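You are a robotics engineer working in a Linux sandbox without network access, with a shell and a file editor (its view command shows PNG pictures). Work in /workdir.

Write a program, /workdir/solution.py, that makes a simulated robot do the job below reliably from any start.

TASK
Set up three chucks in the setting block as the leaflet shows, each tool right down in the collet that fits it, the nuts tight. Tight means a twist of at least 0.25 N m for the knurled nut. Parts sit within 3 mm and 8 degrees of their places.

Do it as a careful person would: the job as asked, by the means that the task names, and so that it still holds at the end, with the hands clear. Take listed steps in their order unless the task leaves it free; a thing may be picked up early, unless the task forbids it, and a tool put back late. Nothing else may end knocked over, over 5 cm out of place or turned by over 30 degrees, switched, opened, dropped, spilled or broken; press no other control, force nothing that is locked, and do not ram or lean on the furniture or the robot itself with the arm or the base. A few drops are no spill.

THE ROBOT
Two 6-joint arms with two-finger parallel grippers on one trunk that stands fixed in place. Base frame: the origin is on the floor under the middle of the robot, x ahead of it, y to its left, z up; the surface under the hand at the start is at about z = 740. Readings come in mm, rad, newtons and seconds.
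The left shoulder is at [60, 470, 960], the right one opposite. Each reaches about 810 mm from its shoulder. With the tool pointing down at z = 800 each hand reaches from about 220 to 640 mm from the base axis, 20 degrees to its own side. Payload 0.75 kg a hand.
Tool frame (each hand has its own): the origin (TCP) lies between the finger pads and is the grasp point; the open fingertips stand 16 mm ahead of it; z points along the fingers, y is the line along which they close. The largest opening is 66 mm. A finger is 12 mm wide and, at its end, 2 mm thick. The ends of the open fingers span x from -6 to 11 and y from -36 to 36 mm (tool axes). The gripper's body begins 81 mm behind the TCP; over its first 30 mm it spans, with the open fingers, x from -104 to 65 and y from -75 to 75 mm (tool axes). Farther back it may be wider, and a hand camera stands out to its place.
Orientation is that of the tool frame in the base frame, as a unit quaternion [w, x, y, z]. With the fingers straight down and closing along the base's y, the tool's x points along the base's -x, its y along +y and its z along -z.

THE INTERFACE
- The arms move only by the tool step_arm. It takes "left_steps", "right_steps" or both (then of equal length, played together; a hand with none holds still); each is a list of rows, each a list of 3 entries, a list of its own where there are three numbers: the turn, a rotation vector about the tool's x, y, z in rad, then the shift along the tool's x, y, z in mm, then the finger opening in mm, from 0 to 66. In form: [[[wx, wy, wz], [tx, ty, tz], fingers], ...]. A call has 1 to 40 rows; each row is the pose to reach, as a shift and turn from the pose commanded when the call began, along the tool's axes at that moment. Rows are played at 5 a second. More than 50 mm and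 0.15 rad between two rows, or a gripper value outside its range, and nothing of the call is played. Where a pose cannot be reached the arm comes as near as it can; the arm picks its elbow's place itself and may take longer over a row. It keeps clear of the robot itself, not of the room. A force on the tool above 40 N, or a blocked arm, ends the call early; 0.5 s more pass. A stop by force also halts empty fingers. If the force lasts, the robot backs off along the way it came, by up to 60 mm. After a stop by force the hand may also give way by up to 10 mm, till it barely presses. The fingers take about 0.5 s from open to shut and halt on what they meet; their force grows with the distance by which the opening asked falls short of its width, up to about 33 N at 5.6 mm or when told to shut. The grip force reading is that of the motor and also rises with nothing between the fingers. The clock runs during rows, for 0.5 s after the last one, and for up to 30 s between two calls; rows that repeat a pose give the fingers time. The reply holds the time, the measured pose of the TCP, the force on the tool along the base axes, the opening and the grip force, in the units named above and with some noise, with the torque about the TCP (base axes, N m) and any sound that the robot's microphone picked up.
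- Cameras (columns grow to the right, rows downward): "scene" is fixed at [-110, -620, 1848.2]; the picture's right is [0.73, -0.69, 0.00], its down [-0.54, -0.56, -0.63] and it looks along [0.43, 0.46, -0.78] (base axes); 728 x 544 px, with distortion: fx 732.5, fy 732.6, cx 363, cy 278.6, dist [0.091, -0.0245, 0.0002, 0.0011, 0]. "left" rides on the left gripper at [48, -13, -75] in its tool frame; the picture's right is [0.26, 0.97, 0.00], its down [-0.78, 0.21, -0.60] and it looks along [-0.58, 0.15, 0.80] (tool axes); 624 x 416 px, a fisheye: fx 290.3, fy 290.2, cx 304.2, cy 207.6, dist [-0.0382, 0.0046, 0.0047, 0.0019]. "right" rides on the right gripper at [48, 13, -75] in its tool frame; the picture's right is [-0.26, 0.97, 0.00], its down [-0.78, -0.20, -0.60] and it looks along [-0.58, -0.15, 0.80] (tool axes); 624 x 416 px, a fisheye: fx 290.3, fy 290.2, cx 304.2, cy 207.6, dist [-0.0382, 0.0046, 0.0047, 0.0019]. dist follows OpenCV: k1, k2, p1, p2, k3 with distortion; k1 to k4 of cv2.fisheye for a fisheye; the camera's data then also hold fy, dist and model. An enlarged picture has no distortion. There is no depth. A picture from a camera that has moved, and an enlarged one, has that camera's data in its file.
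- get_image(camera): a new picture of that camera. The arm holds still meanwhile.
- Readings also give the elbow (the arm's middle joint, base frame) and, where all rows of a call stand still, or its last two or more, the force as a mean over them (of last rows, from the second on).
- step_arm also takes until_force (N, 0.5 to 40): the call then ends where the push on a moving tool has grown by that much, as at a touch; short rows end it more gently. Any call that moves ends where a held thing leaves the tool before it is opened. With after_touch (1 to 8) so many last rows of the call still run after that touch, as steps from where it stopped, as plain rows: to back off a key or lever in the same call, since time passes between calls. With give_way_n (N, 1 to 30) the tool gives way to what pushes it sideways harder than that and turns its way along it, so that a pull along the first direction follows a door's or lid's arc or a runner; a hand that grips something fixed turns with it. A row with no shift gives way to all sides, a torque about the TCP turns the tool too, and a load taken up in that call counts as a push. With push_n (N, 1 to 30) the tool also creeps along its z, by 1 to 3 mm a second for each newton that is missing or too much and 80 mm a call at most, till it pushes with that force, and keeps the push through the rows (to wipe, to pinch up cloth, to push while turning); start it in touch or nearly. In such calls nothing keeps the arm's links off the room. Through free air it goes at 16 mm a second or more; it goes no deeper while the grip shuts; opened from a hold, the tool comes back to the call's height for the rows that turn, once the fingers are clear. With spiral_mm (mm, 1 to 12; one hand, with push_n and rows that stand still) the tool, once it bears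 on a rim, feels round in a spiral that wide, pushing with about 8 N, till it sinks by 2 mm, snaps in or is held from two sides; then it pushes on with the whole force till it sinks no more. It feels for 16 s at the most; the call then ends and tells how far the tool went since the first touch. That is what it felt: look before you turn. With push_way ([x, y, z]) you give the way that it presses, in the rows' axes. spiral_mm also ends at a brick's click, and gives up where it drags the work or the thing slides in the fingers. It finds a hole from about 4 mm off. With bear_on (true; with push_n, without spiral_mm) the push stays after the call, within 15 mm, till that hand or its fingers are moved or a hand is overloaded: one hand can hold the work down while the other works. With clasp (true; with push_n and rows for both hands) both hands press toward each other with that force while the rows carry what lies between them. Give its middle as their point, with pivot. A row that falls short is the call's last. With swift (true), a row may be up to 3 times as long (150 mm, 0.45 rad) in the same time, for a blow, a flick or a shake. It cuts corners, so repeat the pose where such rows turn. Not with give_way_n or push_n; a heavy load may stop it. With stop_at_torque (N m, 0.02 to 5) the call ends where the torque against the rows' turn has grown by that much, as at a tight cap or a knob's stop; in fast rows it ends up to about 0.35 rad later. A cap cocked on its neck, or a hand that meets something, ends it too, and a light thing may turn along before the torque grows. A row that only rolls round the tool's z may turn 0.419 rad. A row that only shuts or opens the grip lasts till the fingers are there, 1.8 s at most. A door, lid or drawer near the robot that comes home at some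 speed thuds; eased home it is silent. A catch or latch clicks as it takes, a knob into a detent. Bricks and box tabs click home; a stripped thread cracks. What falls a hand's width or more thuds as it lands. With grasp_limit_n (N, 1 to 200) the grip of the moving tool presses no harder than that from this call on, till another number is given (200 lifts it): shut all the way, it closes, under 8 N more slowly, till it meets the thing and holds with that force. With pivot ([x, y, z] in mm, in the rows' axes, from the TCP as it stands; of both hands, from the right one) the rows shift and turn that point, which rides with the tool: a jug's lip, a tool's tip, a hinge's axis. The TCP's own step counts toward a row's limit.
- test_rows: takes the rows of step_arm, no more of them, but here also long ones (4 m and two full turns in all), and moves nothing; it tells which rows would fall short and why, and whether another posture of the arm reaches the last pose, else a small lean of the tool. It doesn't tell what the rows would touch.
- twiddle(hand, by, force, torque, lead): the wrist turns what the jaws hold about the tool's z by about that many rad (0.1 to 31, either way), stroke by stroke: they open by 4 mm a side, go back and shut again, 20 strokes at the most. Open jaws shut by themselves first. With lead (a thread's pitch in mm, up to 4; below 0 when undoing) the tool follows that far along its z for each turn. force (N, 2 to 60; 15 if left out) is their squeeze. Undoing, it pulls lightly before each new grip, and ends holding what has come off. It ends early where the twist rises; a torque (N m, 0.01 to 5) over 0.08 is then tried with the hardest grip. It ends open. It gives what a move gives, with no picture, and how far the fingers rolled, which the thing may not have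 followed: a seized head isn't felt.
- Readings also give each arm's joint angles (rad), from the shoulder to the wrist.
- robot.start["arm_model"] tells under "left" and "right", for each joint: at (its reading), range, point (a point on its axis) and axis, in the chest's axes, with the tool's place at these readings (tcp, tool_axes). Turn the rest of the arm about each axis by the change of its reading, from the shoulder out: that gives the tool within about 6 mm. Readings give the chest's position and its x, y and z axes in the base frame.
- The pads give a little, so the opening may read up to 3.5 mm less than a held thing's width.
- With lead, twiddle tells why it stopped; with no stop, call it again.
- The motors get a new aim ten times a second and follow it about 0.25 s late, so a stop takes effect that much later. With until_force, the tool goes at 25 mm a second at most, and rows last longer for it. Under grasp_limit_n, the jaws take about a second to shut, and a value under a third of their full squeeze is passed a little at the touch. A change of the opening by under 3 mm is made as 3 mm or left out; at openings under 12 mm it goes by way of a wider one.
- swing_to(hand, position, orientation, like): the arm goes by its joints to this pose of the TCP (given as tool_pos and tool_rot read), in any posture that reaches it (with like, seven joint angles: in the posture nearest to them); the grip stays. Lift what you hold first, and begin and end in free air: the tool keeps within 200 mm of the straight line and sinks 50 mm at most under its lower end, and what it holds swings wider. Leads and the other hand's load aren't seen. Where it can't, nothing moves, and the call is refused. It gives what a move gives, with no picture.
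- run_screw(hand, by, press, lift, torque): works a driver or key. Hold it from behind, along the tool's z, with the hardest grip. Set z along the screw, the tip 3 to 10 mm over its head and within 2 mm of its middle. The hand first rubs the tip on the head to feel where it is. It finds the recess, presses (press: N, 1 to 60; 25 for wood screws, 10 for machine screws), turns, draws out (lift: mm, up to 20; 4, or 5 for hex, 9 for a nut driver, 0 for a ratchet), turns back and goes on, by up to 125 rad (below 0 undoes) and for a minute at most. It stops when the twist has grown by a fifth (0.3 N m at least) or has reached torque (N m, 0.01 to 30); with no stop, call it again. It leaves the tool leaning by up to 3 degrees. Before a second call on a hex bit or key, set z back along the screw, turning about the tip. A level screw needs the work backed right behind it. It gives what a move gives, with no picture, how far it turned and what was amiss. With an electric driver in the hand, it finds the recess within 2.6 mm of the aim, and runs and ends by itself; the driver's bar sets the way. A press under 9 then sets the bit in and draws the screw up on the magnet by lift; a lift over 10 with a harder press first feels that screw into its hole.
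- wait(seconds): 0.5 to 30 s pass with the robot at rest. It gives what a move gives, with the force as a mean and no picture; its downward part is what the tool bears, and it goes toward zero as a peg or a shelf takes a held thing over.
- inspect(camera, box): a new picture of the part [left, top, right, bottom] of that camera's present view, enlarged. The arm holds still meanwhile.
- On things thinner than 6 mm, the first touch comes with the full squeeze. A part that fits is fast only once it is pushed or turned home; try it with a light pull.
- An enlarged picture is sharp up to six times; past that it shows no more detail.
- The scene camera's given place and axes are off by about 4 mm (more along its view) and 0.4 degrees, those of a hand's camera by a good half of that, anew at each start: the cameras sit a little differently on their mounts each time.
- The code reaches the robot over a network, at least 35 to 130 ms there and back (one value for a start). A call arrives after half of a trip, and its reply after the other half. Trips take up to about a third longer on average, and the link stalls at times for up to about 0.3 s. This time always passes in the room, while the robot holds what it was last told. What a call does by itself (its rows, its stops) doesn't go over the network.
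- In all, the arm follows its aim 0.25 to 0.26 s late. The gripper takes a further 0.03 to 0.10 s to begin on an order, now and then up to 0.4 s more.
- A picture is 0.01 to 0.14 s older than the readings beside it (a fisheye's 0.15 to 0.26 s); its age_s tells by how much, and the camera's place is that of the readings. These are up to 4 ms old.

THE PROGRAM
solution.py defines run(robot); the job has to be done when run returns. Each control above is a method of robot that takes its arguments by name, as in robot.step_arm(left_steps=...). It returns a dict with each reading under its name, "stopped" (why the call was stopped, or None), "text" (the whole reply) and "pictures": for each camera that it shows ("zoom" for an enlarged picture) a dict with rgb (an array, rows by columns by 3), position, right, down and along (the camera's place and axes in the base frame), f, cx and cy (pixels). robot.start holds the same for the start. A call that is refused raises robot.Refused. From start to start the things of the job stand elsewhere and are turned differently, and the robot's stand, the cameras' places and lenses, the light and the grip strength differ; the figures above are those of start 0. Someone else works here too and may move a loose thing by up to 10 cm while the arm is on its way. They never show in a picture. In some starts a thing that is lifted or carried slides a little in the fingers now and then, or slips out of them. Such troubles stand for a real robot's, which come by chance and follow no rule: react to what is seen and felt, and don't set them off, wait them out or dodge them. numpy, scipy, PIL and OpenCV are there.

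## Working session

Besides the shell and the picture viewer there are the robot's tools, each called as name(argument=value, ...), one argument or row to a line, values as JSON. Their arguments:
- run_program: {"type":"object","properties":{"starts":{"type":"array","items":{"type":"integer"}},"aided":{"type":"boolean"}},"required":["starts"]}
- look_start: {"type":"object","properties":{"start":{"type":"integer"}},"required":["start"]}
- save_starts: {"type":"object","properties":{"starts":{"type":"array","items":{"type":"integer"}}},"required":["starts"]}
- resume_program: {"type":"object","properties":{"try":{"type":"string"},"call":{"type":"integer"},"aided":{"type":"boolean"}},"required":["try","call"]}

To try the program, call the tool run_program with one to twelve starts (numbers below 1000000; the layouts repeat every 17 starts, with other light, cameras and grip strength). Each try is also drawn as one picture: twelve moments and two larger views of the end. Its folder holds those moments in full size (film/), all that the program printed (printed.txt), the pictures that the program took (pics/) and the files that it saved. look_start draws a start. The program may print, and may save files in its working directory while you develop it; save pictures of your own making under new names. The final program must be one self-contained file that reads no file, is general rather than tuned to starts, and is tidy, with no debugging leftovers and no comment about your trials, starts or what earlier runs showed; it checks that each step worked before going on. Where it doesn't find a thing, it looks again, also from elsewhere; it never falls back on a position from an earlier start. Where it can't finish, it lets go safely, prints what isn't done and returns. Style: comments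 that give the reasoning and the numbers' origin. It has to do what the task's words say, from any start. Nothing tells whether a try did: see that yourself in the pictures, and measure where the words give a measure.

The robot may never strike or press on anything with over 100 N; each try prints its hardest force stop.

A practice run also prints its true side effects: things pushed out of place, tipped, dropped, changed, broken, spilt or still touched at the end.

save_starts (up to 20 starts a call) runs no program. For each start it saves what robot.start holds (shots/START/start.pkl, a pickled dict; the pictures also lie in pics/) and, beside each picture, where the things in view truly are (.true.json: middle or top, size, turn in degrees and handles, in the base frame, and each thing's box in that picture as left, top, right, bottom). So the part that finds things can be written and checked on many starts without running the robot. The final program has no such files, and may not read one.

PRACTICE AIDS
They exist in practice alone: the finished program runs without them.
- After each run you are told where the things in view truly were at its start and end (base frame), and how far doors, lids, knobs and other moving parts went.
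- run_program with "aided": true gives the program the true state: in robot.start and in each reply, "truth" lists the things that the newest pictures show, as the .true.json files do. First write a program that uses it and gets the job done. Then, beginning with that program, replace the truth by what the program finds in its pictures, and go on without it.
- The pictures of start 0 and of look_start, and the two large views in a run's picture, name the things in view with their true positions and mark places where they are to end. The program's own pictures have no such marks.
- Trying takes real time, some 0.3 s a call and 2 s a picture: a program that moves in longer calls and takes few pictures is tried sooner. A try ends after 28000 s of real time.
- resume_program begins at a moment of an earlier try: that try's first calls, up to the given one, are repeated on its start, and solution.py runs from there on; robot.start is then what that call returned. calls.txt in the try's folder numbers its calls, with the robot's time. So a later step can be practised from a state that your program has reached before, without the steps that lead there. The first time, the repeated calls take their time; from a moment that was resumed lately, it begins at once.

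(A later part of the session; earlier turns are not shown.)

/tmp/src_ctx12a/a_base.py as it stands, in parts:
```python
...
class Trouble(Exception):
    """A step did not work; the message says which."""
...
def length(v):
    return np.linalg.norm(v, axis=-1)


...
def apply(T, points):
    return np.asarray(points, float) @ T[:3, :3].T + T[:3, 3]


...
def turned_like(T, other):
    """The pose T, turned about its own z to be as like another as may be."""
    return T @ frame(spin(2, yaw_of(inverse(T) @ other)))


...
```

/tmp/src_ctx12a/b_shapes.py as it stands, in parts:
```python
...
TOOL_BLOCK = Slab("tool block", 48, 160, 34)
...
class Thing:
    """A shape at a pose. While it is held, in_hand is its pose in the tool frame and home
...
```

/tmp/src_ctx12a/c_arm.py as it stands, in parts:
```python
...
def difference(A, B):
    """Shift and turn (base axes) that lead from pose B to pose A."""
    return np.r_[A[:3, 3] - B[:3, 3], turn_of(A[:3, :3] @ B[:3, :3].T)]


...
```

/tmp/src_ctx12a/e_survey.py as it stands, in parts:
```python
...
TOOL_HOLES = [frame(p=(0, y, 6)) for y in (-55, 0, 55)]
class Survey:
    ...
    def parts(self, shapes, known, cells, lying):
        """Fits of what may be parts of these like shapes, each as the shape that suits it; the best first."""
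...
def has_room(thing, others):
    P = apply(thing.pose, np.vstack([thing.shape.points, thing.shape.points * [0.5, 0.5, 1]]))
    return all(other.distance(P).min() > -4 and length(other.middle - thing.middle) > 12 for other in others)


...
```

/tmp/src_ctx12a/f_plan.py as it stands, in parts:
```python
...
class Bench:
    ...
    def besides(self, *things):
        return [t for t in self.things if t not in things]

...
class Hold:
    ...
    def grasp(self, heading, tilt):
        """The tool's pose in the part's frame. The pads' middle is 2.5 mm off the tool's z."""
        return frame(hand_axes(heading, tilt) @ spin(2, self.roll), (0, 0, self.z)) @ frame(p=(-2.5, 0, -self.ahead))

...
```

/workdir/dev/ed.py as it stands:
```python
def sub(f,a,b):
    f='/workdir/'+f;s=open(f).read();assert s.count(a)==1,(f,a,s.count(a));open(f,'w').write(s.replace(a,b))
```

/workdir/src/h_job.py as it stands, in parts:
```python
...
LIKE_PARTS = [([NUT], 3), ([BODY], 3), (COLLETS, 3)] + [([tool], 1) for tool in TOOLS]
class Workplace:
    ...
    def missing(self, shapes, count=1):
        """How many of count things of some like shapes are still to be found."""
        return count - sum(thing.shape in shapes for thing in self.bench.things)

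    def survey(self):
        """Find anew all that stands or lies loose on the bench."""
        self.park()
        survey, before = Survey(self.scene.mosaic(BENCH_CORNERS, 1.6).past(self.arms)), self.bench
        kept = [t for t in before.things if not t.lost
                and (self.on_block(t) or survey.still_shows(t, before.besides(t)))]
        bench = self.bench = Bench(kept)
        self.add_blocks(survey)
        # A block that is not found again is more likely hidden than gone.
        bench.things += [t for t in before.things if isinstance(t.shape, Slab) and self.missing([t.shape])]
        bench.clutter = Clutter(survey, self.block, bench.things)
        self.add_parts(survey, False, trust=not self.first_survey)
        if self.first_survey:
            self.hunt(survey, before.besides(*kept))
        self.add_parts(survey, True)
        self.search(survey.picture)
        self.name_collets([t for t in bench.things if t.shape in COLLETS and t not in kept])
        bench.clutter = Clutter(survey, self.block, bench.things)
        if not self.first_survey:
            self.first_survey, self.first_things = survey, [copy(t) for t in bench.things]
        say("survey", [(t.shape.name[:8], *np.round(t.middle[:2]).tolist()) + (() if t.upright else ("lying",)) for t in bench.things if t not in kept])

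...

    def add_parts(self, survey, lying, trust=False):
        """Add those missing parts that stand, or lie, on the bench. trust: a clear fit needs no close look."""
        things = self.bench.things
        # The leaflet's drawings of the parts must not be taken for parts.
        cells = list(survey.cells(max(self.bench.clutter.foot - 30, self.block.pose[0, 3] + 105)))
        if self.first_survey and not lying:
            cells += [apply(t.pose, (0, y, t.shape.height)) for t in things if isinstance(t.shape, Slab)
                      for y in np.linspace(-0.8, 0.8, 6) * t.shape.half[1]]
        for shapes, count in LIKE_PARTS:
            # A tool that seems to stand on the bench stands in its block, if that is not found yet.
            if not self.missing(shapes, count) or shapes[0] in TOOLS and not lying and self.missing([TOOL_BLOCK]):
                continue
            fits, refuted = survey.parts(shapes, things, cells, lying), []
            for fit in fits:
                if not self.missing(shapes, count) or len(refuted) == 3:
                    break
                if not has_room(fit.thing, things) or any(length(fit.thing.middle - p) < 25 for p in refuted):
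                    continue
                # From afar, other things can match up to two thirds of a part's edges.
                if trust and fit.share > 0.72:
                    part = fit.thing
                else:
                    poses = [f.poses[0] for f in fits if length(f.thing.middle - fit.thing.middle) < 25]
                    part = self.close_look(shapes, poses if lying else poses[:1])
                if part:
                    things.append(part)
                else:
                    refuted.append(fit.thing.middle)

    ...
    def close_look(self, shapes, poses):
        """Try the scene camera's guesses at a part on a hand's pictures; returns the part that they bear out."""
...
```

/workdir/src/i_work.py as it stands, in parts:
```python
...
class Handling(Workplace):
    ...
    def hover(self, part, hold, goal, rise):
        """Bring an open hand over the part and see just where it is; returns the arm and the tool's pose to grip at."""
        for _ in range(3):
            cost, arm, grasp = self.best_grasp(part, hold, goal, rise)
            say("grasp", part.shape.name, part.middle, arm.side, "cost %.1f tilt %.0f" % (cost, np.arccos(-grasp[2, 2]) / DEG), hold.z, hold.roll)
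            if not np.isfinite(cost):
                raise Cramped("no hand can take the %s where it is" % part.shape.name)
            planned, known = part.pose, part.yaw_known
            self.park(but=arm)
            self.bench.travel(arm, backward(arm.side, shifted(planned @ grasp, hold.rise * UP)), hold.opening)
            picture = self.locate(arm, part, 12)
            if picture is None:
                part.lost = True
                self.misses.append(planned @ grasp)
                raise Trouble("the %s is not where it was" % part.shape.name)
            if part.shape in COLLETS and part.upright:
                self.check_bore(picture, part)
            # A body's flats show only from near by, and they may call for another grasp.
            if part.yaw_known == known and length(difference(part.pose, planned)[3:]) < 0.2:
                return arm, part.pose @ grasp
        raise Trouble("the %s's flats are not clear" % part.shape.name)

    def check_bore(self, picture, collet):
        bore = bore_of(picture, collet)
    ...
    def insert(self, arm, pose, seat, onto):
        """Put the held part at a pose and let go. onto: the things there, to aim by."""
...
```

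```bash
cd /workdir && cat src/e_survey.py
```

```text
# -------------------------------------------------------------------- survey

# The part of the bench that the arms can work on.
BENCH_LOW, BENCH_HIGH = np.array([210.0, -490.0]), np.array([690.0, 390.0])
BENCH_CORNERS = np.array([(x, y, z) for x in (BENCH_LOW[0], BENCH_HIGH[0])
                          for y in (BENCH_LOW[1], BENCH_HIGH[1]) for z in (TABLE, TABLE + 70)])
# The tool block's three holes: along it, and how high their floors are.
TOOL_HOLES = [frame(p=(0, y, 6)) for y in (-55, 0, 55)]


class Survey:
    """Finds things anywhere on the bench in one picture."""

    CELL = 40.0

    def __init__(self, picture):
        self.picture = picture
        spots = self.spots(12.0)
        spots = spots[picture.shows(picture.project(spots))]
        self.grain = Grain(picture, picture.scale(spots.mean(0)))
        # The bench's middle is mostly bare, so the median there is its colour in this light.
        self.bare = np.median(self.colours(spots[np.argsort(length(spots - (450, -30, TABLE)))[:600]]), 0)

    @staticmethod
    def spots(step):
        x, y = (np.arange(a + step / 2, b, step) for a, b in zip(BENCH_LOW, BENCH_HIGH))
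        return np.stack(np.meshgrid(x, y, [TABLE], indexing="ij"), -1)[:, :, 0]

    def colours(self, P):
        return 2 * np.log(self.picture.sample(self.picture.soft, self.picture.project(P)))

    def tone(self, P):
        """Lightness and warmth (red over blue) at points, as logs against the bare bench."""
        colour = self.colours(P) - self.bare
        return colour.mean(-1), colour[..., 0] - colour[..., 2]

    def looks_right(self, thing):
        """Tell steel, black, gold, wood and the grey block apart; edges alone can mistake them."""
        shape = thing.shape
        if isinstance(shape, Slab):
            top = np.c_[grid(0.4, 0.1, np.eye(2)) * shape.half * 2, np.full(64, shape.height)]
            warmth = np.median(self.tone(apply(thing.pose, top))[1])
            return warmth < -0.2 if shape is BLOCK else warmth > 0.15
        if shape in TOOLS:
            # 67 mm up are the edge finder's red band, the reamer's gold flutes, the test bar's black head.
            facing = unit(apply(inverse(thing.pose), self.picture.eye) * [1, 1, 0])
            band = apply(thing.pose, grid(2, 1, np.eye(3)) + 6 * facing + 67 * UP)
            red, green, blue = self.colours(band).mean(0) - self.bare
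            kind = 2 if red < -1.05 else 1 if green - blue > 0.6 else 0
            return shape is TOOLS[kind] and (kind > 0 or red - green > 0.25)
        light, warmth = np.median(self.tone(apply(thing.pose, shape.points * [0.85, 0.85, 1])), 1)
        return light < -0.6 if shape is NUT else light > -0.75 and warmth < 0.3

    def cells(self, behind):
        """The middles of the cells in view, up to x = behind; seen from farther off, parts are too small."""
        spots = self.spots(self.CELL).reshape(-1, 3)
        spots = spots[(spots[:, 0] < behind + self.CELL / 2) & self.picture.shows(self.picture.project(spots))]
        away = length(spots - self.picture.eye)
        return spots[away < 1.6 * np.percentile(away, 20)]

    def unexplained(self, cells, known):
        """Those cells that show edges of something other than the known things."""
        spots = self.spots(3.0) + 8 * UP
        pixels = self.picture.project(spots)
        hidden = ~self.picture.unhidden(spots.reshape(-1, 3), known).reshape(spots.shape[:2])
        edgy = (length(self.picture.sample(self.grain.lie, pixels)) > 0.4) & self.picture.shows(pixels)
        edgy = spots[edgy & (cv2.dilate(np.uint8(hidden), np.ones((5, 5))) == 0)]
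        return [cell for cell in cells if (np.abs(edgy - cell).max(1) < 0.7 * self.CELL).sum() > 12]

    def places(self, group, poses, cells, step):
        """The best place of a group of things in each cell and pose, best first."""
        shifts, found = grid(self.CELL / 2, step), []
        for cell in cells:
            for pose in poses:
                pose = shifted(pose, cell)
                E = self.picture.edges_of([Thing(t.shape, pose @ t.pose) for t in group])
                if len(E) >= 15:
                    scores = self.grain.score(E, shifts)
                    found.append((scores.max(), shifted(pose, shifts[scores.argmax()])))
        return [pose for _, pose in sorted(found, key=lambda f: -f[0])]

    def slabs(self, shape, yaws, known, any_colour=False):
        """Fits of a block, sought by its colour first and then by its edges; the best first."""
        spots = self.spots(10.0) + shape.height * UP
        warmth = self.tone(spots)[1]
        likely = self.picture.shows(self.picture.project(spots)) & (warmth < -0.2 if shape is BLOCK else warmth > 0.15)
        # A block is narrow: a wide field of its colour is something else.
        peak = cv2.blur(np.float32(likely), (5, 5)) - cv2.blur(np.float32(likely), (25, 25))
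        group = [Thing(shape, np.eye(4))] + [Thing(TOOLS[1], hole) for hole in TOOL_HOLES if shape is TOOL_BLOCK]
        fits = []
        for cell in np.unique((spots[(peak > 0.35) | any_colour][:, :2] - BENCH_LOW) // self.CELL, axis=0):
            middle = np.r_[BENCH_LOW + (cell + 0.5) * self.CELL, TABLE]
            if any(thing.distance(middle + 20 * UP) < 0 for thing in known):
                continue
            for pose in self.places(group, [standing(0, 0, 0, a) for a in yaws], [middle], 2.5)[:1]:
                fit = Fit([self.picture], [Thing(t.shape, pose @ t.pose) for t in group],
                          doubts(4, 4, yaw=0.04), (4, 2, 1, 1), known)
                # The reamers only stand in for tools that may be there, so the block has to convince alone.
                fit = Fit([self.picture], [Thing(shape, fit.poses[0])], doubts(2, 2, yaw=0.02), (2, 1, 1), known)
                if fit.share > 0.65 if any_colour else fit.share > 0.5 and fit.good > 22 and self.looks_right(fit.thing):
                    fits.append(fit)
        return sorted(fits, key=lambda f: -f.merit)

    def tools_in(self, tool_block, shapes):
        """Those of the tools that stand in the block's holes."""
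        found, around = [], [tool_block]
        for shape in shapes:
            fits = []
            for hole in TOOL_HOLES:
                poses = seek(self.picture, shape, [tool_block.pose @ hole], grid(5, 1), 0.7, around)
                fits.append(best_fit(self.picture, shape, poses[:2], doubts(1.5, 1.5), (1.5, 1), around))
            fits = [f for f in fits if f.share > 0.4 and self.looks_right(f.thing)]
            found += [max(fits, key=lambda f: f.merit).thing] if fits else []
        return found

    def parts(self, shapes, known, cells, lying):
        """Fits of what may be parts of these like shapes, each as the shape that suits it; the best first."""
        typical, poses, doubt = shapes[len(shapes) // 2], [np.eye(4)], doubts(4, 4)
        if lying:
            # At half a step's yaw the part's ends are 2 mm off, which the blur forgives.
            yaws = np.linspace(0, 2 * np.pi, int(typical.height * 0.8), endpoint=False)
            poses, doubt = frame(spin(2, yaws)) @ typical.lying, doubts(4, 4, 0, 0.02, 0.02, 0.06)
            cells = self.unexplained(cells, known)
        likely = (Thing(typical, pose) for pose in self.places([Thing(typical, np.eye(4))], poses, cells, 2.0))
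        found = []
        for guess in islice((t for t in likely if has_room(t, known) and self.looks_right(t)), 30):
            fits = [Fit([self.picture], [self.centred(Thing(s, guess.pose))], doubt, (2, 1, 1), known) for s in shapes]
            fit = max(fits, key=lambda f: f.good)
            # A collet seen from straight above shows only half of its edges. Something
            # that is mostly hidden could be borrowing the edges of what hides it.
            if fit.share > 0.42 and fit.good >= 25 and self.looks_right(fit.thing):
                found.append(fit)
        return sorted(found, key=lambda f: -f.merit)

    def centred(self, thing):
        """A thing after the small shift that suits it best; a mm off, a fit would take one ring for the next."""
        E, shifts = self.picture.edges_of([thing]), grid(3, 0.5)
        return Thing(thing.shape, shifted(thing.pose, shifts[self.grain.score(E, shifts).argmax()])) if len(E) else thing

    def still_shows(self, part, others):
        """Whether a thing is where it is thought to be; out of sight, it is taken to be."""
        if not self.picture.shows(self.picture.project(part.middle)):
            return True
        fit = Fit([self.picture], [part], doubts(2, 2, 1, 0.01, 0.01, 0.02), (2, 1, 1), others)
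        return fit.share > (0.5 if isinstance(part.shape, Slab) else 0.6) and self.looks_right(fit.thing)

    def patches(self, earlier, explained, last_seen):
        """Spots with edges that are new since an earlier survey and none of the explained things; the likeliest first."""
        changed = length(cv2.GaussianBlur(self.picture.soft - earlier.picture.soft, (0, 0), 1.5)) > 0.07
        # Slivers come from the parked arms, which never stop at quite the same place.
        changed = cv2.dilate(cv2.morphologyEx(np.uint8(changed), cv2.MORPH_OPEN, np.ones((5, 5))), np.ones((9, 9)))
        news, spots = self.picture.without(explained, changed), self.spots(2.0) + 25 * UP
        pixels = news.project(spots)
        edgy = np.float32(length(news.sample(Grain(news, 0.5).lie, pixels)) > 0.35) * news.shows(pixels)
        # Most parts come to rest within a hand's length of where they fell.
        near = 1 / (1 + (length((spots - last_seen)[..., :2]) / 150) ** 2)
        for _ in range(5):
            mass = cv2.GaussianBlur(edgy, (0, 0), 8)
            if mass.max() < 0.04:
                return
            spot = spots.reshape(-1, 3)[np.argmax(mass * near * (mass >= 0.04))]
            edgy *= length(spots - spot) > 45
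            say("patch", spot, mass.max())
            yield spot


def fallen_poses(pictures, shape, spot, half, things):
    """The poses, within half of a spot, in which a fallen part suits some pictures; the best first.

    It may rest on or against anything, so it is tried in every direction, as low as the things there allow.
    """
    step = 2.5
    marks, levels = np.arange(-half - 55, half + 56, step), np.arange(0, 90, 2.0)
    P = np.stack(np.meshgrid(marks + spot[0], marks + spot[1], levels + TABLE - 3, indexing="ij"), -1)
    # Only what is well inside a thing counts, as its place is known to a few mm.
    floor = TABLE + ((Bench(things).distance(P.reshape(-1, 3)).reshape(P.shape[:3]) < -2.5) * levels).max(-1)
    grains = [Grain(p.without([t for t in things if isinstance(t.shape, Lathe)]), 1.3 * p.scale(spot)) for p in pictures]
    flat = grid(half, step)[length(grid(half, step)) < half]
    # Steps of direction that move the part's ends by 5 mm.
    angle, found = 5 / np.hypot(shape.radius, shape.height / 2), []
    for lean in np.linspace(0, np.pi, 1 + 2 * round(np.pi / angle / 2)):
        for R in spin(2, np.linspace(0, 2 * np.pi, 1 + int(2 * np.pi * np.sin(lean) / angle), False)) @ spin(1, lean):
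            points = (shape.points - shape.height / 2 * UP) @ R.T
            i, j = np.rint((flat[:, None, :2] + points[:, :2] - marks[0]) / step).astype(int).T
            shifts = flat + ((floor[i, j].T - points[:, 2]).max(1) - spot[2])[:, None] * UP
            thing = Thing(shape, frame(R, spot - R[:, 2] * shape.height / 2))
            scores = sum(g.evidence(thing, shifts) / np.sqrt(g.blur) for g in grains)
            found.append((scores.max(), shifted(thing.pose, shifts[scores.argmax()])))
    return [pose for _, pose in sorted(found, key=lambda f: -f[0])]


def joint_fit(pictures, guesses, others):
    """The best fit to several pictures from any of the guesses, and how many of its edges are found and in view."""
    found = []
    for guess in guesses:
        part = Fit(pictures, [guess], doubts(2, 2, 2, 0.05, 0.05, 0.05), (3, 2, 1.5, 1), others).thing
        # The hand's place is known to a mm or two, so each picture gets to shift the part by that much.
        fits = [Fit([p], [part], doubts(1, 1, 1, 0.01, 0.01, 0.01), (1.5, 1, 0.6, 0.5), others) for p in pictures]
        found.append((part, sum(f.good for f in fits), sum(f.seen for f in fits)))
    return max(found, key=lambda f: f[1] ** 2 / (f[2] + 20))


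def fallen_part(pictures, shapes, spot, half, others):
    """The part, of one of some like shapes, that the pictures show within half of a spot, or None."""
    typical = shapes[len(shapes) // 2]
    guesses = [Thing(typical, pose) for pose in fallen_poses(pictures, typical, spot, half, others)[:120]]
    for _ in range(3):
        part, good, seen = joint_fit(pictures, guesses, others)
        # Its rings and glints make for half-right fits a few mm off.
        guesses = [Thing(shape, shifted(part.pose, by)) for shape in shapes for by in grid(4.5, 3, np.eye(3))]
    say("pin", part.shape.name, part.middle, round(lean_of(part.pose) / DEG), good, seen)
    # Where there is no part, other things' edges make up to 45 % of a fit.
    return part if good > 0.5 * seen + 5 else None


def bore_of(picture, collet):
    """The radius of a collet's bore; its edge shows 0.6 mm farther out, on the chamfer."""
    radii = np.arange(4.5, 9.6, 0.25)
    grain = Grain(picture, 0.25 * picture.scale(collet.middle))
    scores = [grain.score(apply(collet.pose, round_edges(r, 39, 30)), grid(0.75, 0.5)).max() for r in radii]
    return radii[np.argmax(np.convolve(scores, np.ones(3), "same"))] - 0.6


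def yaw_scores(picture, body, others, yaws):
    """How well a body's shank agrees with a picture, turned by each of the yaws."""
    grain, scores = Grain(picture, 0.3 * picture.scale(body.middle)), []
    for yaw in yaws:
        turned = Thing(BODY, body.pose @ standing(0, 0, 0, yaw))
        E = picture.edges_of([turned], others)
        E = E[apply(inverse(turned.pose), E[:, 2])[:, 2] < BODY.SHANK_LENGTH - 1]
        scores.append(grain.score(E, grid(0.75, 0.5)).max() * len(E) / (len(E) + 10) if len(E) else 0.0)
    return np.array(scores)


def has_room(thing, others):
    P = apply(thing.pose, np.vstack([thing.shape.points, thing.shape.points * [0.5, 0.5, 1]]))
    return all(other.distance(P).min() > -4 and length(other.middle - thing.middle) > 12 for other in others)


class Leaflets:
    """The sheets that lean behind the work, their feet at x = foot."""

    LEAN = 63 * DEG

    def __init__(self, foot):
        self.foot = foot

    def distance(self, P):
        return (self.foot - P[..., 0]) * np.sin(self.LEAN) + (P[..., 2] - TABLE) * np.cos(self.LEAN)


class Clutter(Leaflets):
    """Whatever else stands on the bench: all that isn't bare, and the leaflets behind."""

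    STEP = 4.0
    HEIGHT = 38.0         # the neighbouring kits' nearest things are lower than this

    def __init__(self, survey, block, known):
        picture, spots = survey.picture, survey.spots(self.STEP)
        light, warmth = survey.tone(spots)
        hidden = ~picture.unhidden(spots.reshape(-1, 3), known).reshape(light.shape)
        seen = picture.shows(picture.project(spots)) & ~cv2.dilate(np.uint8(hidden), np.ones((7, 7))).astype(bool)
        bare = seen & (np.abs(warmth) < 0.17) & (light > -0.9) & (light < 0.35)
        front = np.flatnonzero(bare.mean(1) > 0.15)[0]
        foreign = cv2.morphologyEx(np.uint8(seen & ~bare), cv2.MORPH_OPEN, np.ones((3, 3)))
        foreign[:front + 4] = 0
        self.gaps = cv2.distanceTransform(1 - foreign, cv2.DIST_L2, 5) * self.STEP
        # The leaflet's foot is where the bare bench ends behind the block.
        x, y = block.pose[:2, 3]
        behind = (spots[:, 0, 0] > x + 100)[:, None] & (np.abs(spots[0, :, 1] - y) < 150)
        covered = np.flatnonzero((foreign * behind).sum(1) > 0.5 * (seen * behind).sum(1) + 5)
        super().__init__(spots[covered[0], 0, 0] - self.STEP if len(covered) else BENCH_HIGH[0])

    def distance(self, P):
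        cell = np.clip((P[..., :2] - BENCH_LOW) // self.STEP, 0, np.array(self.gaps.shape) - 1).astype(int)
        beside, above = self.gaps[cell[..., 0], cell[..., 1]] - self.STEP / 2, P[..., 2] - TABLE - self.HEIGHT
        return np.minimum(np.maximum(beside, above), super().distance(P))
```

```bash
cd /workdir && awk '{n=substr($1,2)+0} n>=436 && n<=500' runs/048_start202/out.txt | cut -c1-200; echo; awk '{n=substr($1,2)+0} n>=120 && n<=140' runs/048_start145/out.txt | cut -c1-160; echo;  awk '{n=substr($1,2)+0} n>=56 && n<=70' runs/048_start205/out.txt | cut -c1-160; echo; awk '{n=substr($1,2)+0} n>=166 && n<=186' runs/048_start204/out.txt | cut -c1-160
```

```text
[438 941] align [ 0.51  0.52  0.07  0.01 -0.   -0.  ] 81 142
[438 941] SEATED edge finder [-0.04  0.32  1.06  0.   -0.24  0.  ] 57 58
[439 941] grasp reamer [ 577.15 -154.9   762.58] right cost inf tilt 30 67 0.0
[439 941] grasp reamer [ 577.15 -154.9   762.58] right cost inf tilt 0 8 -0.7853981633974483
[439 941] PRINT T2: no hand can take the reamer where it is
[441 963] align [-0.14  0.59 -0.11  0.    0.   -0.05] 97 116
[441 963] SEATED medium collet [ 0.02  0.04  1.46 -0.01 -0.21  0.  ] 57 82
[448 975] close reamer [ 423.75 -374.86  822.06] 0 44 73
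[448 975] bores []
[448 975] survey [('reamer', 424.0, -375.0)]
[448 975] grasp reamer [ 423.75 -374.86  822.06] right cost 0.2 tilt 25 72 0.0
[450 980] locate reamer [-0.48  2.47  2.65] 43 79
[452 982] locate reamer [ 0.67 -1.22 -3.14] 48 72
[453 983] gap 12.7 33.7
[454 983] in hand reamer True [ 0.6  0.4 -0.   0.  -0.1  0.3] 29/70 [ 0.4 -0.3  0.1 -1.9  0.6 49.7] 40/71 [ 0.4 -0.3  0.1 -1.9  0.6 49.7] 40/71
[456 986] in hand reamer False [ 0.3  0.   0.1  0.  -0.3 -0.2] 30/62 [-0.1  0.3  0.4  0.4 -0.   9.5] 38/72 [ 1.7  0.2  0.9  0.  -1.9  9.4] 40/72
[456 986] PRINT T2: the reamer has slid in the fingers
[457 989]   lower [ 0.3   0.46 37.89  0.09  0.2   0.11] 0.0 [0.4, 0.5, 1.1]
[458 990]   lower [ 0.87  0.8  33.52  0.13  0.19 -0.36] 0 [-0.1, 0.4, 1.0]
[459 991]   lower [ 0.27  0.89 29.92  0.01  0.13 -0.13] 0 [1.0, -0.4, 2.3]
[460 992]   lower [ 0.05  1.32 26.85  0.11  0.19  0.23] 0 [1.5, 0.1, 1.0]
[461 993]   lower [-0.13  0.89 23.5   0.12  0.14  0.34] 0 [0.7, 0.1, 1.0]
[462 994]   lower [ 0.33  0.8  19.78  0.2   0.12  0.35] 0 [0.1, 0.1, 0.7]
[463 995]   lower [-0.09  0.84 15.57  0.04  0.18 -0.03] 0 [-0.2, 0.0, 0.1]
[464 996]   lower [-0.07  0.57 11.98 -0.11  0.18  0.19] 0 [0.5, -0.1, 1.5]
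[465 997]   lower [-0.12  0.46  9.46 -0.14  0.16  0.29] 0 [0.8, -0.1, 0.7]
[466 998]   lower [-0.16  0.7   6.27 -0.08  0.19  0.22] 0 [0.7, -0.3, 0.6]
[467 999]   lower [-0.6   0.59  3.03  0.05  0.16  0.12] 0 [0.1, 0.0, 1.2]
[468 1000]   lower [ 0.8  -0.08  2.68  0.02 -0.2   0.21] 0 [-1.1, 0.0, 4.7]
[469 1001]   lower [ 3.2  -0.29  2.35  0.25 -0.66  0.1 ] 1.5 [-0.6, -0.8, 10.4]
[470 1002]   lower [ 3.43 -0.42  2.32  0.22 -0.67 -0.04] 3.0 [-2.2, -0.4, 14.9]
[471 1003]   lower [ 2.83  0.2   2.08  0.15 -0.46  0.16] 4.5 [-2.3, -2.5, 15.3]
[475 1008] grasp reamer [ 427.74 -372.54  820.84] right cost 0.2 tilt 25 72 0.0
[479 1016] locate reamer [-3.48 -1.56  2.92] 39 79
[479 1016] PRINT T2: the reamer is not where it was
[485 1023] bores []
[485 1023] survey [('reamer', 424.0, -374.0)]
[485 1023] grasp reamer [ 424.3  -374.19  794.  ] right cost 0.2 tilt 25 72 0.0
[487 1031] locate reamer [ 1.62  0.32 -0.57] 60 61
[489 1033] locate reamer [-0.45  0.15  0.64] 58 62
[490 1034] gap 12.5 33.1
[491 1034] in hand reamer True [-0.   0.1  0.2  0.   0.1 -0.6] 18/61 [ 1.9  0.5  0.4 -0.5  0.2  0.6] 52/55 [ 1.9  0.5  0.4 -0.5  0.2  0.6] 52/55
[493 1037] in hand reamer False [-0.1  0.   0.   0.  -0.   0.5] 71/75 [-0.   0.   0.   0.  -0.   0.5] 71/75 [-0.1  0.   0.   0.  -0.   0.5] 71/75
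[493 1037] turn cost 0.0005980349175909932
[496 1043] in hand reamer False [-0.   0.  -0.1  0.   0.1  1. ] 71/75 [-0.   0.  -0.1  0.   0.   1. ] 71/75 [-0.   0.  -0.1  0.   0.1  1. ] 71/75
[498 1047] in hand reamer False [-0.1 -0.  -0.1  0.   0.2  0.9] 72/75 [-0.   0.  -0.2  0.1  0.3  0.6] 73/75 [-0.   0.  -0.2  0.1  0.3  0.6] 73/75
[498 1047] align [ 0.09  0.64  0.06 -0.02  0.01 -0.09] 108 165
[498 1047]   lower [ 0.94 -0.26 48.41  0.17  0.05 -0.09] 0.0 [1.6, -0.8, 0.2]
[499 1050]   lower [ 0.4  -0.77 45.41  0.07  0.08  0.  ] 0 [0.8, 0.4, 0.5]
[500 1051]   lower [ 0.9  -0.23 42.71  0.12 -0.03 -0.03] 0 [1.6, 0.5, 0.8]

[123 255] locate chuck body [ 0.96  1.74 -1.93] 91 100
[123 255] yaw1 27 0.140
[123 255] yaw 27 0.140 0.104
[123 255] grasp chuck body [ 615.96 -105.01  771.06] right cost 1.4 tilt 30 49 0.0
[127 262] locate chuck body [ 0.31 -0.09  0.12] 103 125
[127 262] yaw1 21 0.166
[127 262] yaw 54 0.253 0.250
[127 262] grasp chuck body [ 616.13 -105.06  771.18] right cost 1.1 tilt 45 49 0.0
[131 270] locate chuck body [-0.46 -0.1  -0.37] 90 103
[131 270] yaw1 -54 0.137
[131 270] yaw -54 0.371 0.346
[131 270] PRINT T2: the chuck body's flats are not clear
[133 273] grasp chuck body [ 615.83 -105.22  770.81] right cost 1.1 tilt 45 49 0.0
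[135 276] locate chuck body [-1.02 -0.22 -1.26] 86 103
[135 276] yaw1 -6 0.130
[135 276] yaw 0 0.480 0.440
[137 279] locate chuck body [1.47 0.38 1.62] 90 114
[137 279] yaw1 21 0.237
[137 279] yaw 21 0.677 0.668
[138 281]   reach [ 1.37 -0.54  1.11]
[139 282] gap 41.3 32.9
[140 282] in hand chuck body True [ 0.8 -0.7  0.2 -0.7 -0.1  0. ] 102/113 [ 0.7 -0.8  0.2 -1.  -0.1 -0.2] 106/113 [ 0.7 -0.8  0.2 -1.  -0.1 -0.2] 106/113
[140 282] yaw1 0 0.235
[140 282] yaw 0 0.913 0.826

[56 176] bores [4.65 6.4  7.9 ]
[56 176] survey [('chuck bl', 572.0, 86.0), ('tool blo', 505.0, -311.0), ('edge fin', 506.0, -310.0), ('reamer', 456.0, -287.0), ('test bar', 556.0, -334.0), ('
[56 176] grasp chuck body [616.87 211.84 773.  ] left cost 3.7 tilt 50 49 0.0
[58 185] locate chuck body [ 0.76  1.33 -1.77] 77 95
[58 185] yaw1 66 0.112
[58 185] yaw 66 0.112 0.105
[58 185] grasp chuck body [617.71 213.27 771.24] left cost 3.7 tilt 50 49 0.0
[60 188] locate chuck body [-0.16  0.4  -0.12] 83 95
[60 188] yaw1 24 0.108
[60 188] yaw 66 0.212 0.211
[60 188] grasp chuck body [617.56 213.66 771.11] left cost 3.7 tilt 50 49 0.0
[62 190] locate chuck body [-0.1  -0.26 -0.04] 80 100
[62 190] yaw1 -66 0.117
[62 190] yaw -66 0.324 0.318
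[62 190] PRINT T1: the chuck body's flats are not clear
[64 193] grasp chuck body [617.5  213.47 771.08] left cost 3.7 tilt 50 49 0.0
[66 195] locate chuck body [-0.04 -0.03 -0.27] 87 100
[66 195] yaw1 0 0.112
[66 195] yaw 0 0.436 0.411
[68 198] locate chuck body [ 0.22 -0.08  0.34] 91 108
[68 198] yaw1 66 0.228
[68 198] yaw 0 0.651 0.638
[69 200] gap 40.6 32.9
[70 200] in hand chuck body True [-0.7 -0.1 -0.3  0.2 -0.1 -0.5] 80/108 [-0.9 -0.  -0.5  0.6  0.1 -0.2] 92/108 [-0.9 -0.  -0.5  0.6  0.1 -0.2] 92/108
[70 200] yaw1 66 0.201
[70 200] yaw 0 0.841 0.839

[167 304] align [ 0.12 -0.14 -0.03  0.01  0.01 -0.09] 52 64
[167 304] SEATED chuck body [-0.19  0.46  0.45 -0.19  0.04 -0.  ] 89 103
[168 304] grasp chuck body [ 402.83 -113.21  773.  ] right cost 0.4 tilt 20 49 0.0
[172 310] locate chuck body [ 7.22 -7.44 -2.98] 10 109
[172 310] PRINT T3: the chuck body is not where it was
[180 323] close chuck body [369.29 -22.87 772.06] 0 95 113
[180 323] bores []
[180 323] survey [('chuck bo', 369.0, -23.0)]
[180 323] grasp chuck body [369.29 -22.87 773.  ] right cost 0.4 tilt 20 49 0.0
[182 328] locate chuck body [ 0.14 -0.25 -1.06] 101 113
[182 328] yaw1 -27 0.117
[182 328] yaw -27 0.117 0.106
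[182 328] grasp chuck body [369.48 -23.14 771.93] right cost 0.4 tilt 20 49 0.0
[184 332] locate chuck body [ 0.12 -0.02 -0.31] 98 111
[184 332] yaw1 6 0.093
[186 335] locate chuck body [ 0.13 -0.06  0.16] 96 107
[186 335] yaw1 6 0.155
[186 335] yaw 3 0.269 0.213
```

```bash
cd /workdir && grep " pin " runs/04*_start*/out.txt | awk '{g=$(NF-1); s=$NF; if (s>0 && g/s>0.42 && g/s<0.68) print g/s, $0}' | sort -n | cut -c1-140; grep " pin " runs/04*_start*/out.txt | awk '{g=$(NF-1); s=$NF; if (s>0 && g/s>=0.68) n++} END {print n}'; echo; grep " close " runs/04[1-8]_start*/out.txt | awk '{g=$(NF-1); s=$NF; if (s>0 && g/s>0.58 && g/s<0.66) print g/s, $0}' | sort -n | cut -c1-140 | head -70
```

```text
0.421053 runs/042_start72/out.txt:[274 651] pin chuck body [ 518.44 -134.47  766.32] 105 144 342
0.446429 runs/048_start202/out.txt:[270 575] pin reamer [ 447.62 -218.88  791.12] 115 50 112
0.473829 runs/040_start60/out.txt:[163 518] pin chuck body [ 668.51 -112.64  760.97] 71 172 363
0.476965 runs/040_start60/out.txt:[141 380] pin chuck body [ 669.12 -111.45  759.04] 74 176 369
0.509485 runs/040_start60/out.txt:[115 228] pin chuck body [ 669.49 -111.71  758.12] 72 188 369
0.549575 runs/040_start57/out.txt:[99 238] pin chuck body [553.24 156.85 789.54] 70 194 353
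0.555215 runs/042_start69/out.txt:[298 704] pin chuck body [440.07 -78.68 760.81] 88 181 326
0.555556 runs/048_start202/out.txt:[293 721] pin reamer [ 577.15 -154.9   762.58] 89 90 162
0.564384 runs/047_start108/out.txt:[276 664] pin chuck body [644.19  44.98 759.67] 74 206 365
0.585106 runs/040_start59/out.txt:[268 469] pin medium collet [318.79  85.73 755.27] 78 165 282
0.596774 runs/040_start58/out.txt:[214 481] pin chuck body [665.43  96.09 759.02] 89 222 372
0.6 runs/047_start108/out.txt:[184 454] pin chuck body [644.62  44.32 758.31] 74 216 360
0.604972 runs/040_start57/out.txt:[276 546] pin chuck body [395.11  44.54 759.14] 75 219 362
0.625 runs/040_start58/out.txt:[226 535] pin chuck body [664.25  96.27 760.03] 90 230 368
0.626556 runs/042_start71/out.txt:[368 726] pin small collet [323.16  75.13 755.79] 79 151 241
0.630435 runs/042_start71/out.txt:[236 413] pin medium collet [294.54 166.18 755.17] 78 174 276
0.659401 runs/040_start58/out.txt:[202 427] pin chuck body [665.42  96.19 758.94] 90 242 367
0.677233 runs/040_start60/out.txt:[384 1034] pin chuck body [615.49  -5.41 758.57] 76 235 347
0.679191 runs/040_start60/out.txt:[366 974] pin chuck body [615.04  -5.27 759.46] 74 235 346
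29

0.580645 runs/048_start207/out.txt:[226 399] close large collet [341.78 213.91 759.86] 0 54 93
0.591398 runs/047_start157/out.txt:[69 230] close large collet [283.75  81.59 759.65] 0 55 93
0.593407 runs/043_start72/out.txt:[87 262] close medium collet [339.53 173.68 760.17] 0 54 91
0.59375 runs/042_start69/out.txt:[199 473] close large collet [482.95 -89.96 759.4 ] 0 57 96
0.595745 runs/043_start76/out.txt:[105 312] close large collet [370.33 -84.13 759.48] 0 56 94
0.597826 runs/042_start71/out.txt:[279 503] close medium collet [338.8  214.08 760.72] 0 55 92
0.602151 runs/043_start75/out.txt:[123 358] close medium collet [318.44 199.69 760.63] 0 56 93
0.602151 runs/043_start76/out.txt:[131 372] close large collet [308.72 233.63 760.17] 0 56 93
0.60274 runs/048_start202/out.txt:[448 975] close reamer [ 423.75 -374.86  822.06] 0 44 73
0.606383 runs/041_start61/out.txt:[48 138] close large collet [441.13 -79.9  758.57] 0 57 94
0.612903 runs/042_start71/out.txt:[182 324] close large collet [338.55 214.52 760.38] 0 57 93
0.612903 runs/048_start207/out.txt:[52 164] close large collet [342.18 213.52 760.33] 0 57 93
0.612903 runs/048_start209/out.txt:[55 152] close large collet [413.48  81.7  760.53] 0 57 93
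0.615385 runs/043_start73/out.txt:[107 321] close medium collet [278.57 -65.73 760.09] 0 56 91
0.615385 runs/048_start157/out.txt:[77 268] close small collet [283.35  80.37 760.27] 0 56 91
0.623656 runs/047_start150/out.txt:[111 303] close large collet [280.99 -33.7  760.28] 0 58 93
0.623656 runs/048_start201/out.txt:[66 204] close medium collet [335.96  37.53 759.69] 0 58 93
0.625 runs/042_start69/out.txt:[290 688] close large collet [483.01 -89.96 759.53] 0 60 96
0.626374 runs/043_start74/out.txt:[70 190] close small collet [316.84 -13.8  760.04] 0 57 91
0.633333 runs/041_start62/out.txt:[48 134] close small collet [302.96 -68.36 759.46] 0 57 90
0.633333 runs/043_start77/out.txt:[108 275] close small collet [313.42 -22.65 759.61] 0 57 90
0.634409 runs/042_start71/out.txt:[351 690] close large collet [338.71 214.21 760.24] 0 59 93
0.634409 runs/042_start71/out.txt:[55 158] close large collet [338.74 214.16 760.59] 0 59 93
0.634409 runs/043_start77/out.txt:[60 148] close large collet [ 411.38 -114.57  759.29] 0 59 93
0.637363 runs/042_start72/out.txt:[65 192] close medium collet [339.98 175.29 759.52] 0 58 91
0.637363 runs/048_start157/out.txt:[75 265] close medium collet [339.88 175.82 759.54] 0 58 91
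0.638298 runs/041_start64/out.txt:[49 164] close large collet [400.93  58.92 759.42] 0 60 94
0.638298 runs/043_start73/out.txt:[67 197] close large collet [413.42  82.26 760.24] 0 60 94
0.641026 runs/047_start146/out.txt:[71 201] close large collet [440.1  -78.7  759.49] 0 50 78
0.641304 runs/047_start141/out.txt:[52 148] close medium collet [280.24 -65.67 759.97] 0 59 92
0.645161 runs/047_start146/out.txt:[94 292] close large collet [425.2  103.59 760.58] 0 60 93
0.648352 runs/041_start63/out.txt:[52 141] close large collet [ 308.44 -180.81  759.38] 0 59 91
0.648936 runs/048_start201/out.txt:[80 233] close large collet [280.14 -34.66 759.68] 0 61 94
0.659341 runs/048_start208/out.txt:[190 407] close small collet [313.6  241.48 759.51] 0 60 91
0.659574 runs/043_start74/out.txt:[73 199] close large collet [331.38 128.48 760.31] 0 62 94
```

```bash
cd /workdir && grep " close " runs/04[1-8]_start*/out.txt | awk '{g=$(NF-1); s=$NF; if (s>0 && g/s>0.49 && g/s<=0.58) print g/s, $0}' | sort -n | cut -c1-140 | head -70; grep -h " locate " runs/04[1-8]_start*/out.txt | awk '{g=$(NF-1); s=$NF; if (s>0 && g/s>0.35 && g/s<=0.62) print g/s, $0}' | sort -n | cut -c1-140 | head -50
```

```text
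0.5 runs/042_start72/out.txt:[725 1975] close large collet [465.47  46.45 800.58] 0 45 90
0.506329 runs/042_start72/out.txt:[816 2234] close large collet [465.86  48.35 799.45] 0 40 79
0.509804 runs/043_start74/out.txt:[124 342] close chuck body [ 354.69 -307.43  772.71] 0 52 102
0.544444 runs/043_start72/out.txt:[75 227] close small collet [281.53  79.48 760.09] 0 49 90
0.56044 runs/048_start207/out.txt:[322 632] close medium collet [342.23 213.58 759.99] 0 51 91
0.571429 runs/041_start68/out.txt:[68 186] close small collet [262.39  12.91 759.55] 0 52 91
0.571429 runs/042_start72/out.txt:[67 195] close large collet [424.1  253.59 759.91] 0 52 91
0.571429 runs/047_start150/out.txt:[59 178] close small collet [336.92  39.03 759.88] 0 52 91
0.576087 runs/043_start75/out.txt:[95 274] close medium collet [327.23 126.8  759.3 ] 0 53 92
0.577778 runs/043_start73/out.txt:[70 206] close small collet [ 381.62 -119.57  759.17] 0 52 90
0.493671 [479 1016] locate reamer [-3.48 -1.56  2.92] 39 79
0.544304 [450 980] locate reamer [-0.48  2.47  2.65] 43 79
```

```bash
cd /workdir && python3 - <<'E'
import sys; sys.path.insert(0,'dev')
from ed import sub
sub('src/h_job.py','''        self.add_parts(survey, False, trust=not self.first_survey)
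''','''        self.look_back([t for t in before.besides(*kept) if not t.lost])
        self.add_parts(survey, False, trust=not self.first_survey)
''')
sub('src/h_job.py','''    def add_parts(self, survey, lying, trust=False):
''','''    def look_back(self, doubted):
        """From afar a part may only be hard to make out; so look closely where it was, and into empty tool holes."""
        things = self.bench.things
        holes = [Thing(tool, t.pose @ hole) for t in things if t.shape is TOOL_BLOCK
                 for tool in TOOLS for hole in TOOL_HOLES]
        for guess in doubted + holes:
            wanted = any(guess.shape in shapes and self.missing(shapes, count) for shapes, count in LIKE_PARTS)
            if wanted and has_room(guess, things):
                things.extend(filter(None, [self.close_look([guess.shape], [guess.pose])]))

    def add_parts(self, survey, lying, trust=False):
''')
E
grep -n "has_room" src/*.py
```

```text
src/e_survey.py:126:        for guess in islice((t for t in likely if has_room(t, known) and self.looks_right(t)), 30):
src/e_survey.py:235:def has_room(thing, others):
src/h_job.py:134:            if wanted and has_room(guess, things):
src/h_job.py:153:                if not has_room(fit.thing, things) or any(length(fit.thing.middle - p) < 25 for p in refuted):
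src/h_job.py:203:        if part.points[:, 2].min() < TABLE - 6 or not has_room(part, self.bench.things):
```

```bash
cd /workdir && python3 - <<'E'
import sys; sys.path.insert(0,'dev')
from ed import sub
sub('src/h_job.py','''        things = self.bench.things
        holes = [Thing(tool, t.pose @ hole) for t in things if t.shape is TOOL_BLOCK
                 for tool in TOOLS for hole in TOOL_HOLES]
        for guess in doubted + holes:
            wanted = any(guess.shape in shapes and self.missing(shapes, count) for shapes, count in LIKE_PARTS)
            if wanted and has_room(guess, things):
                things.extend(filter(None, [self.close_look([guess.shape], [guess.pose])]))
''','''        things = self.bench.things
        holes = [(TOOLS, t.pose @ hole) for t in things if t.shape is TOOL_BLOCK for hole in TOOL_HOLES]
        for shapes, pose in [([t.shape], t.pose) for t in doubted] + holes:
            shapes = [s for like, count in LIKE_PARTS for s in like if s in shapes and self.missing(like, count)]
            part = shapes and has_room(Thing(shapes[0], pose), things) and self.close_look(shapes, [pose])
            if part:
                things.append(part)
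''')
sub('src/h_job.py','''        if self.first_survey and not lying:
            cells += [apply(t.pose, (0, y, t.shape.height)) for t in things if isinstance(t.shape, Slab)
                      for y in np.linspace(-0.8, 0.8, 6) * t.shape.half[1]]
''','''        # A part that has slipped may also stand on one of the blocks, unless it is as slim as a tool.
        tops = [apply(t.pose, (0, y, t.shape.height)) for t in things if isinstance(t.shape, Slab)
                for y in np.linspace(-0.8, 0.8, 6) * t.shape.half[1] if self.first_survey and not lying]
''')
sub('src/h_job.py','''survey.parts(shapes, things, cells, lying), []''','''survey.parts(shapes, things, cells + tops * (shapes[0] not in TOOLS), lying), []''')
sub('src/i_work.py','''            # A body's flats show only from near by, and they may call for another grasp.
            if part.yaw_known == known and length(difference(part.pose, planned)[3:]) < 0.2:
                return arm, part.pose @ grasp
        raise Trouble("the %s's flats are not clear" % part.shape.name)
''','''            # A body's flats show only from near by, and they may call for another grasp.
            pose = part.pose if part.yaw_known else turned_like(part.pose, planned)
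            if part.yaw_known <= known and length(difference(pose, planned)[3:]) < 0.2:
                return arm, pose @ grasp
        raise Trouble("the %s looks different from each side" % part.shape.name)
''')
E
sed -n 120,175p src/h_job.py; cat dev/hooks.py
```

```text
        for block in [fit.thing for fit in sorted(fits, key=lambda f: -f.share)]:
            core = apply(block.pose, block.shape.points * [0.5, 0.8, 0] + 20 * UP)
            if self.missing([block.shape]) and all(t.distance(core).min() > 0 for t in things):
                things.append(block)
        for tool_block in [t for t in things if t.shape is TOOL_BLOCK]:
            things += survey.tools_in(tool_block, [tool for tool in TOOLS if self.missing([tool])])

    def look_back(self, doubted):
        """From afar a part may only be hard to make out; so look closely where it was, and into empty tool holes."""
        things = self.bench.things
        holes = [(TOOLS, t.pose @ hole) for t in things if t.shape is TOOL_BLOCK for hole in TOOL_HOLES]
        for shapes, pose in [([t.shape], t.pose) for t in doubted] + holes:
            shapes = [s for like, count in LIKE_PARTS for s in like if s in shapes and self.missing(like, count)]
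            part = shapes and has_room(Thing(shapes[0], pose), things) and self.close_look(shapes, [pose])
            if part:
                things.append(part)

    def add_parts(self, survey, lying, trust=False):
        """Add those missing parts that stand, or lie, on the bench. trust: a clear fit needs no close look."""
        things = self.bench.things
        # The leaflet's drawings of the parts must not be taken for parts.
        cells = list(survey.cells(max(self.bench.clutter.foot - 30, self.block.pose[0, 3] + 105)))
        # A part that has slipped may also stand on one of the blocks, unless it is as slim as a tool.
        tops = [apply(t.pose, (0, y, t.shape.height)) for t in things if isinstance(t.shape, Slab)
                for y in np.linspace(-0.8, 0.8, 6) * t.shape.half[1] if self.first_survey and not lying]
        for shapes, count in LIKE_PARTS:
            # A tool that seems to stand on the bench stands in its block, if that is not found yet.
            if not self.missing(shapes, count) or shapes[0] in TOOLS and not lying and self.missing([TOOL_BLOCK]):
                continue
            fits, refuted = survey.parts(shapes, things, cells + tops * (shapes[0] not in TOOLS), lying), []
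            for fit in fits:
                if not self.missing(shapes, count) or len(refuted) == 3:
                    break
                if not has_room(fit.thing, things) or any(length(fit.thing.middle - p) < 25 for p in refuted):
                    continue
                # From afar, other things can match up to two thirds of a part's edges.
                if trust and fit.share > 0.72:
                    part = fit.thing
                else:
                    poses = [f.poses[0] for f in fits if length(f.thing.middle - fit.thing.middle) < 25]
                    part = self.close_look(shapes, poses if lying else poses[:1])
                if part:
                    things.append(part)
                else:
                    refuted.append(fit.thing.middle)

    def hunt(self, survey, gone):
        """Look for missing parts wherever the bench has changed since the first survey. gone: as last seen."""
        for shapes, count in LIKE_PARTS:
            for part in [t for t in gone if t.shape in shapes][:self.missing(shapes, count)]:
                moved = [t for t in self.bench.things if all(length(t.middle - f.middle) > 4 for f in self.first_things)]
                spots = chain(survey.patches(self.first_survey, moved, part.middle), [np.r_[part.middle[:2], TABLE + 25]])
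                part = next(filter(None, (self.pin_down(shapes, spot) for spot in spots)), None)
                if part is None:
                    break
                self.bench.things.append(part)
# ---- dev hooks
import pickle, time, io, base64, zlib, traceback
np.set_printoptions(precision=2,suppress=True,linewidth=200)
_OUT=[None];_T0=time.time()
class Counted:
    def __init__(s,r,n=0):s._r=r;s.n=n;s.start=r.start;s.Refused=r.Refused;s.clock=0;s.truth=r.start.get('truth')
    def __getattr__(s,k):
        f=getattr(s._r,k)
        def g(**kw):
            s.n+=1;x=f(**kw);s.clock=x.get('clock',s.clock);s.truth=x.get('truth',s.truth);return x
        return g
R=[None]
def say(*a):
    if _OUT[0] is None:_OUT[0]=open('out.txt','w')
    print('[%d %.0f]'%(R[0].n,R[0].clock) if R[0] else '',*a,file=_OUT[0],flush=True)
def _consts():
    d={s.name:s for s in [BODY,NUT,BLOCK,TOOL_BLOCK,CHUCK_BLOCK]+COLLETS+TOOLS};return d
class _P(pickle.Pickler):
    def persistent_id(s,o):
        if isinstance(o,Counted):return 'robot'
        if isinstance(o,(Lathe,Slab)) and _consts().get(o.name) is o:return o.name
        if isinstance(o,np.ndarray) and o.size>100000:return 'big'
        if isinstance(o,type) and globals().get(o.__name__) is o and o.__module__==Arm.__module__:return 'cls:'+o.__name__
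        return None
    def reducer_override(s,o):
        if type(o).__module__==Arm.__module__ and not isinstance(o,type) and hasattr(o,'__dict__') and not callable(o):
            return object.__new__,(type(o),),o.__dict__
        return NotImplemented
class _U(pickle.Unpickler):
    def persistent_load(s,k):
        return R[0] if k=='robot' else None if k=='big' else globals()[k[4:]] if k.startswith('cls:') else _consts()[k]
def checkpoint(job,name):
    b=io.BytesIO();_P(b).dump((R[0].n if R[0] else 0,job));open('cp_%s.pkl'%name,'wb').write(b.getvalue());say('checkpoint',name)
def restore(data):
    n,job=_U(io.BytesIO(data)).load()
    if R[0]:R[0].n=n
    return job
def sketch(pic,fits,name,s=1):
    im=cv2.resize((255*(pic.rgb/255.)**.8).astype(np.uint8),None,fx=s,fy=s,interpolation=cv2.INTER_CUBIC)
    for f in fits:
        if not f.seen:continue
        E=apply(f.move@inverse(f.last_move),f.edges[0])
        for u,g in zip(pic.project(E),f.found):
            if np.abs(u).max()<3000:cv2.polylines(im,[(((u[1:4]+.5)*s-.5)*16).astype(np.int32)],False,(0,255,0) if g else (255,0,0),1,cv2.LINE_AA,4)
    cv2.imwrite('s%03d_%s.jpg'%(R[0].n if R[0] else 0,name),im[...,::-1])
_imp=Fit.improve
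def _improve(s,*a):
    s.last_move=s.move;return _imp(s,*a)
Fit.improve=_improve
LOG=[];PICS=[]
_play=Arm.play
def _play2(s,aims,opening=None,**o):
    r0=s.read.copy()
    try:return _play(s,aims,opening,**o)
    finally:_log(s,r0,aims)
def _log(s,r0,aims):
    x=s.reply['stopped']
    if x or s.reply.get('sound'):say('!!',x,s.reply.get('sound'))
    LOG.append(dict(n=R[0].n,t=R[0].clock,side=s.side,aim=s.aim.copy(),read=s.read.copy(),r0=r0,dir=s.direction.copy(),F=np.array(s.reply[s.side+'_wrist_force']),T=np.array(s.reply[s.side+'_ft_torque']),sq=s.squeeze,gap=s.gap,w=s.held.shape.weight if s.held else 0,stop=x,err=s.error.copy(),rows=len(aims),lag=s.expected_lag(s.read,s.direction),tag=TAG[0]))
TAG=['']
Arm.play=_play2
_dev=Camera.develop
def _dev2(s,data):
    p=_dev(s,data)
    if R[0]:
        J=JOB[0];th=[(t.shape.name,t.pose if t.in_hand is None else [a for a in J.arms if a.held is t][0].pose@t.in_hand,t.in_hand is not None) for t in J.bench.things] if J and hasattr(J,'bench') else []
        PICS.append(dict(n=R[0].n,cam=s.name,pose=p.pose.copy(),tool=s.arm.pose if s.arm else None,gap=s.arm.gap if s.arm else 0,things=th,key=(round(data['cx'],1),round(data['cy'],1),int(data['rgb'][::16,::16].sum())),tag=TAG[0]))
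    return p
Camera.develop=_dev2
JOB=[None]
_print=print
def print(*a,**k):
    _print(*a,**k)
    if not k and R[0]:say('PRINT',*a)
_init=Job.__init__
def _init2(s,r):_init(s,r);JOB[0]=s
Job.__init__=_init2
_run=run
def tr(*names):
    T=R[0].truth
    if not T:return
    T=T['things'] if isinstance(T,dict) else T
    return [(t['name'][:9],t['centre'],t['yaw'],t.get('tilt')) for t in T if any(n in t['name'] for n in names)]
def run(robot):
    R[0]=robot=Counted(robot)
    try:
        if 'main' in globals():
            JOB[0]=job=restore(CP) if CP else Job(robot);main(job)
        else:_run(robot)
    except Exception:say(traceback.format_exc())
    finally:pickle.dump(dict(log=LOG,pics=PICS),open('log.pkl','wb'));say('real',time.time()-_T0)
```

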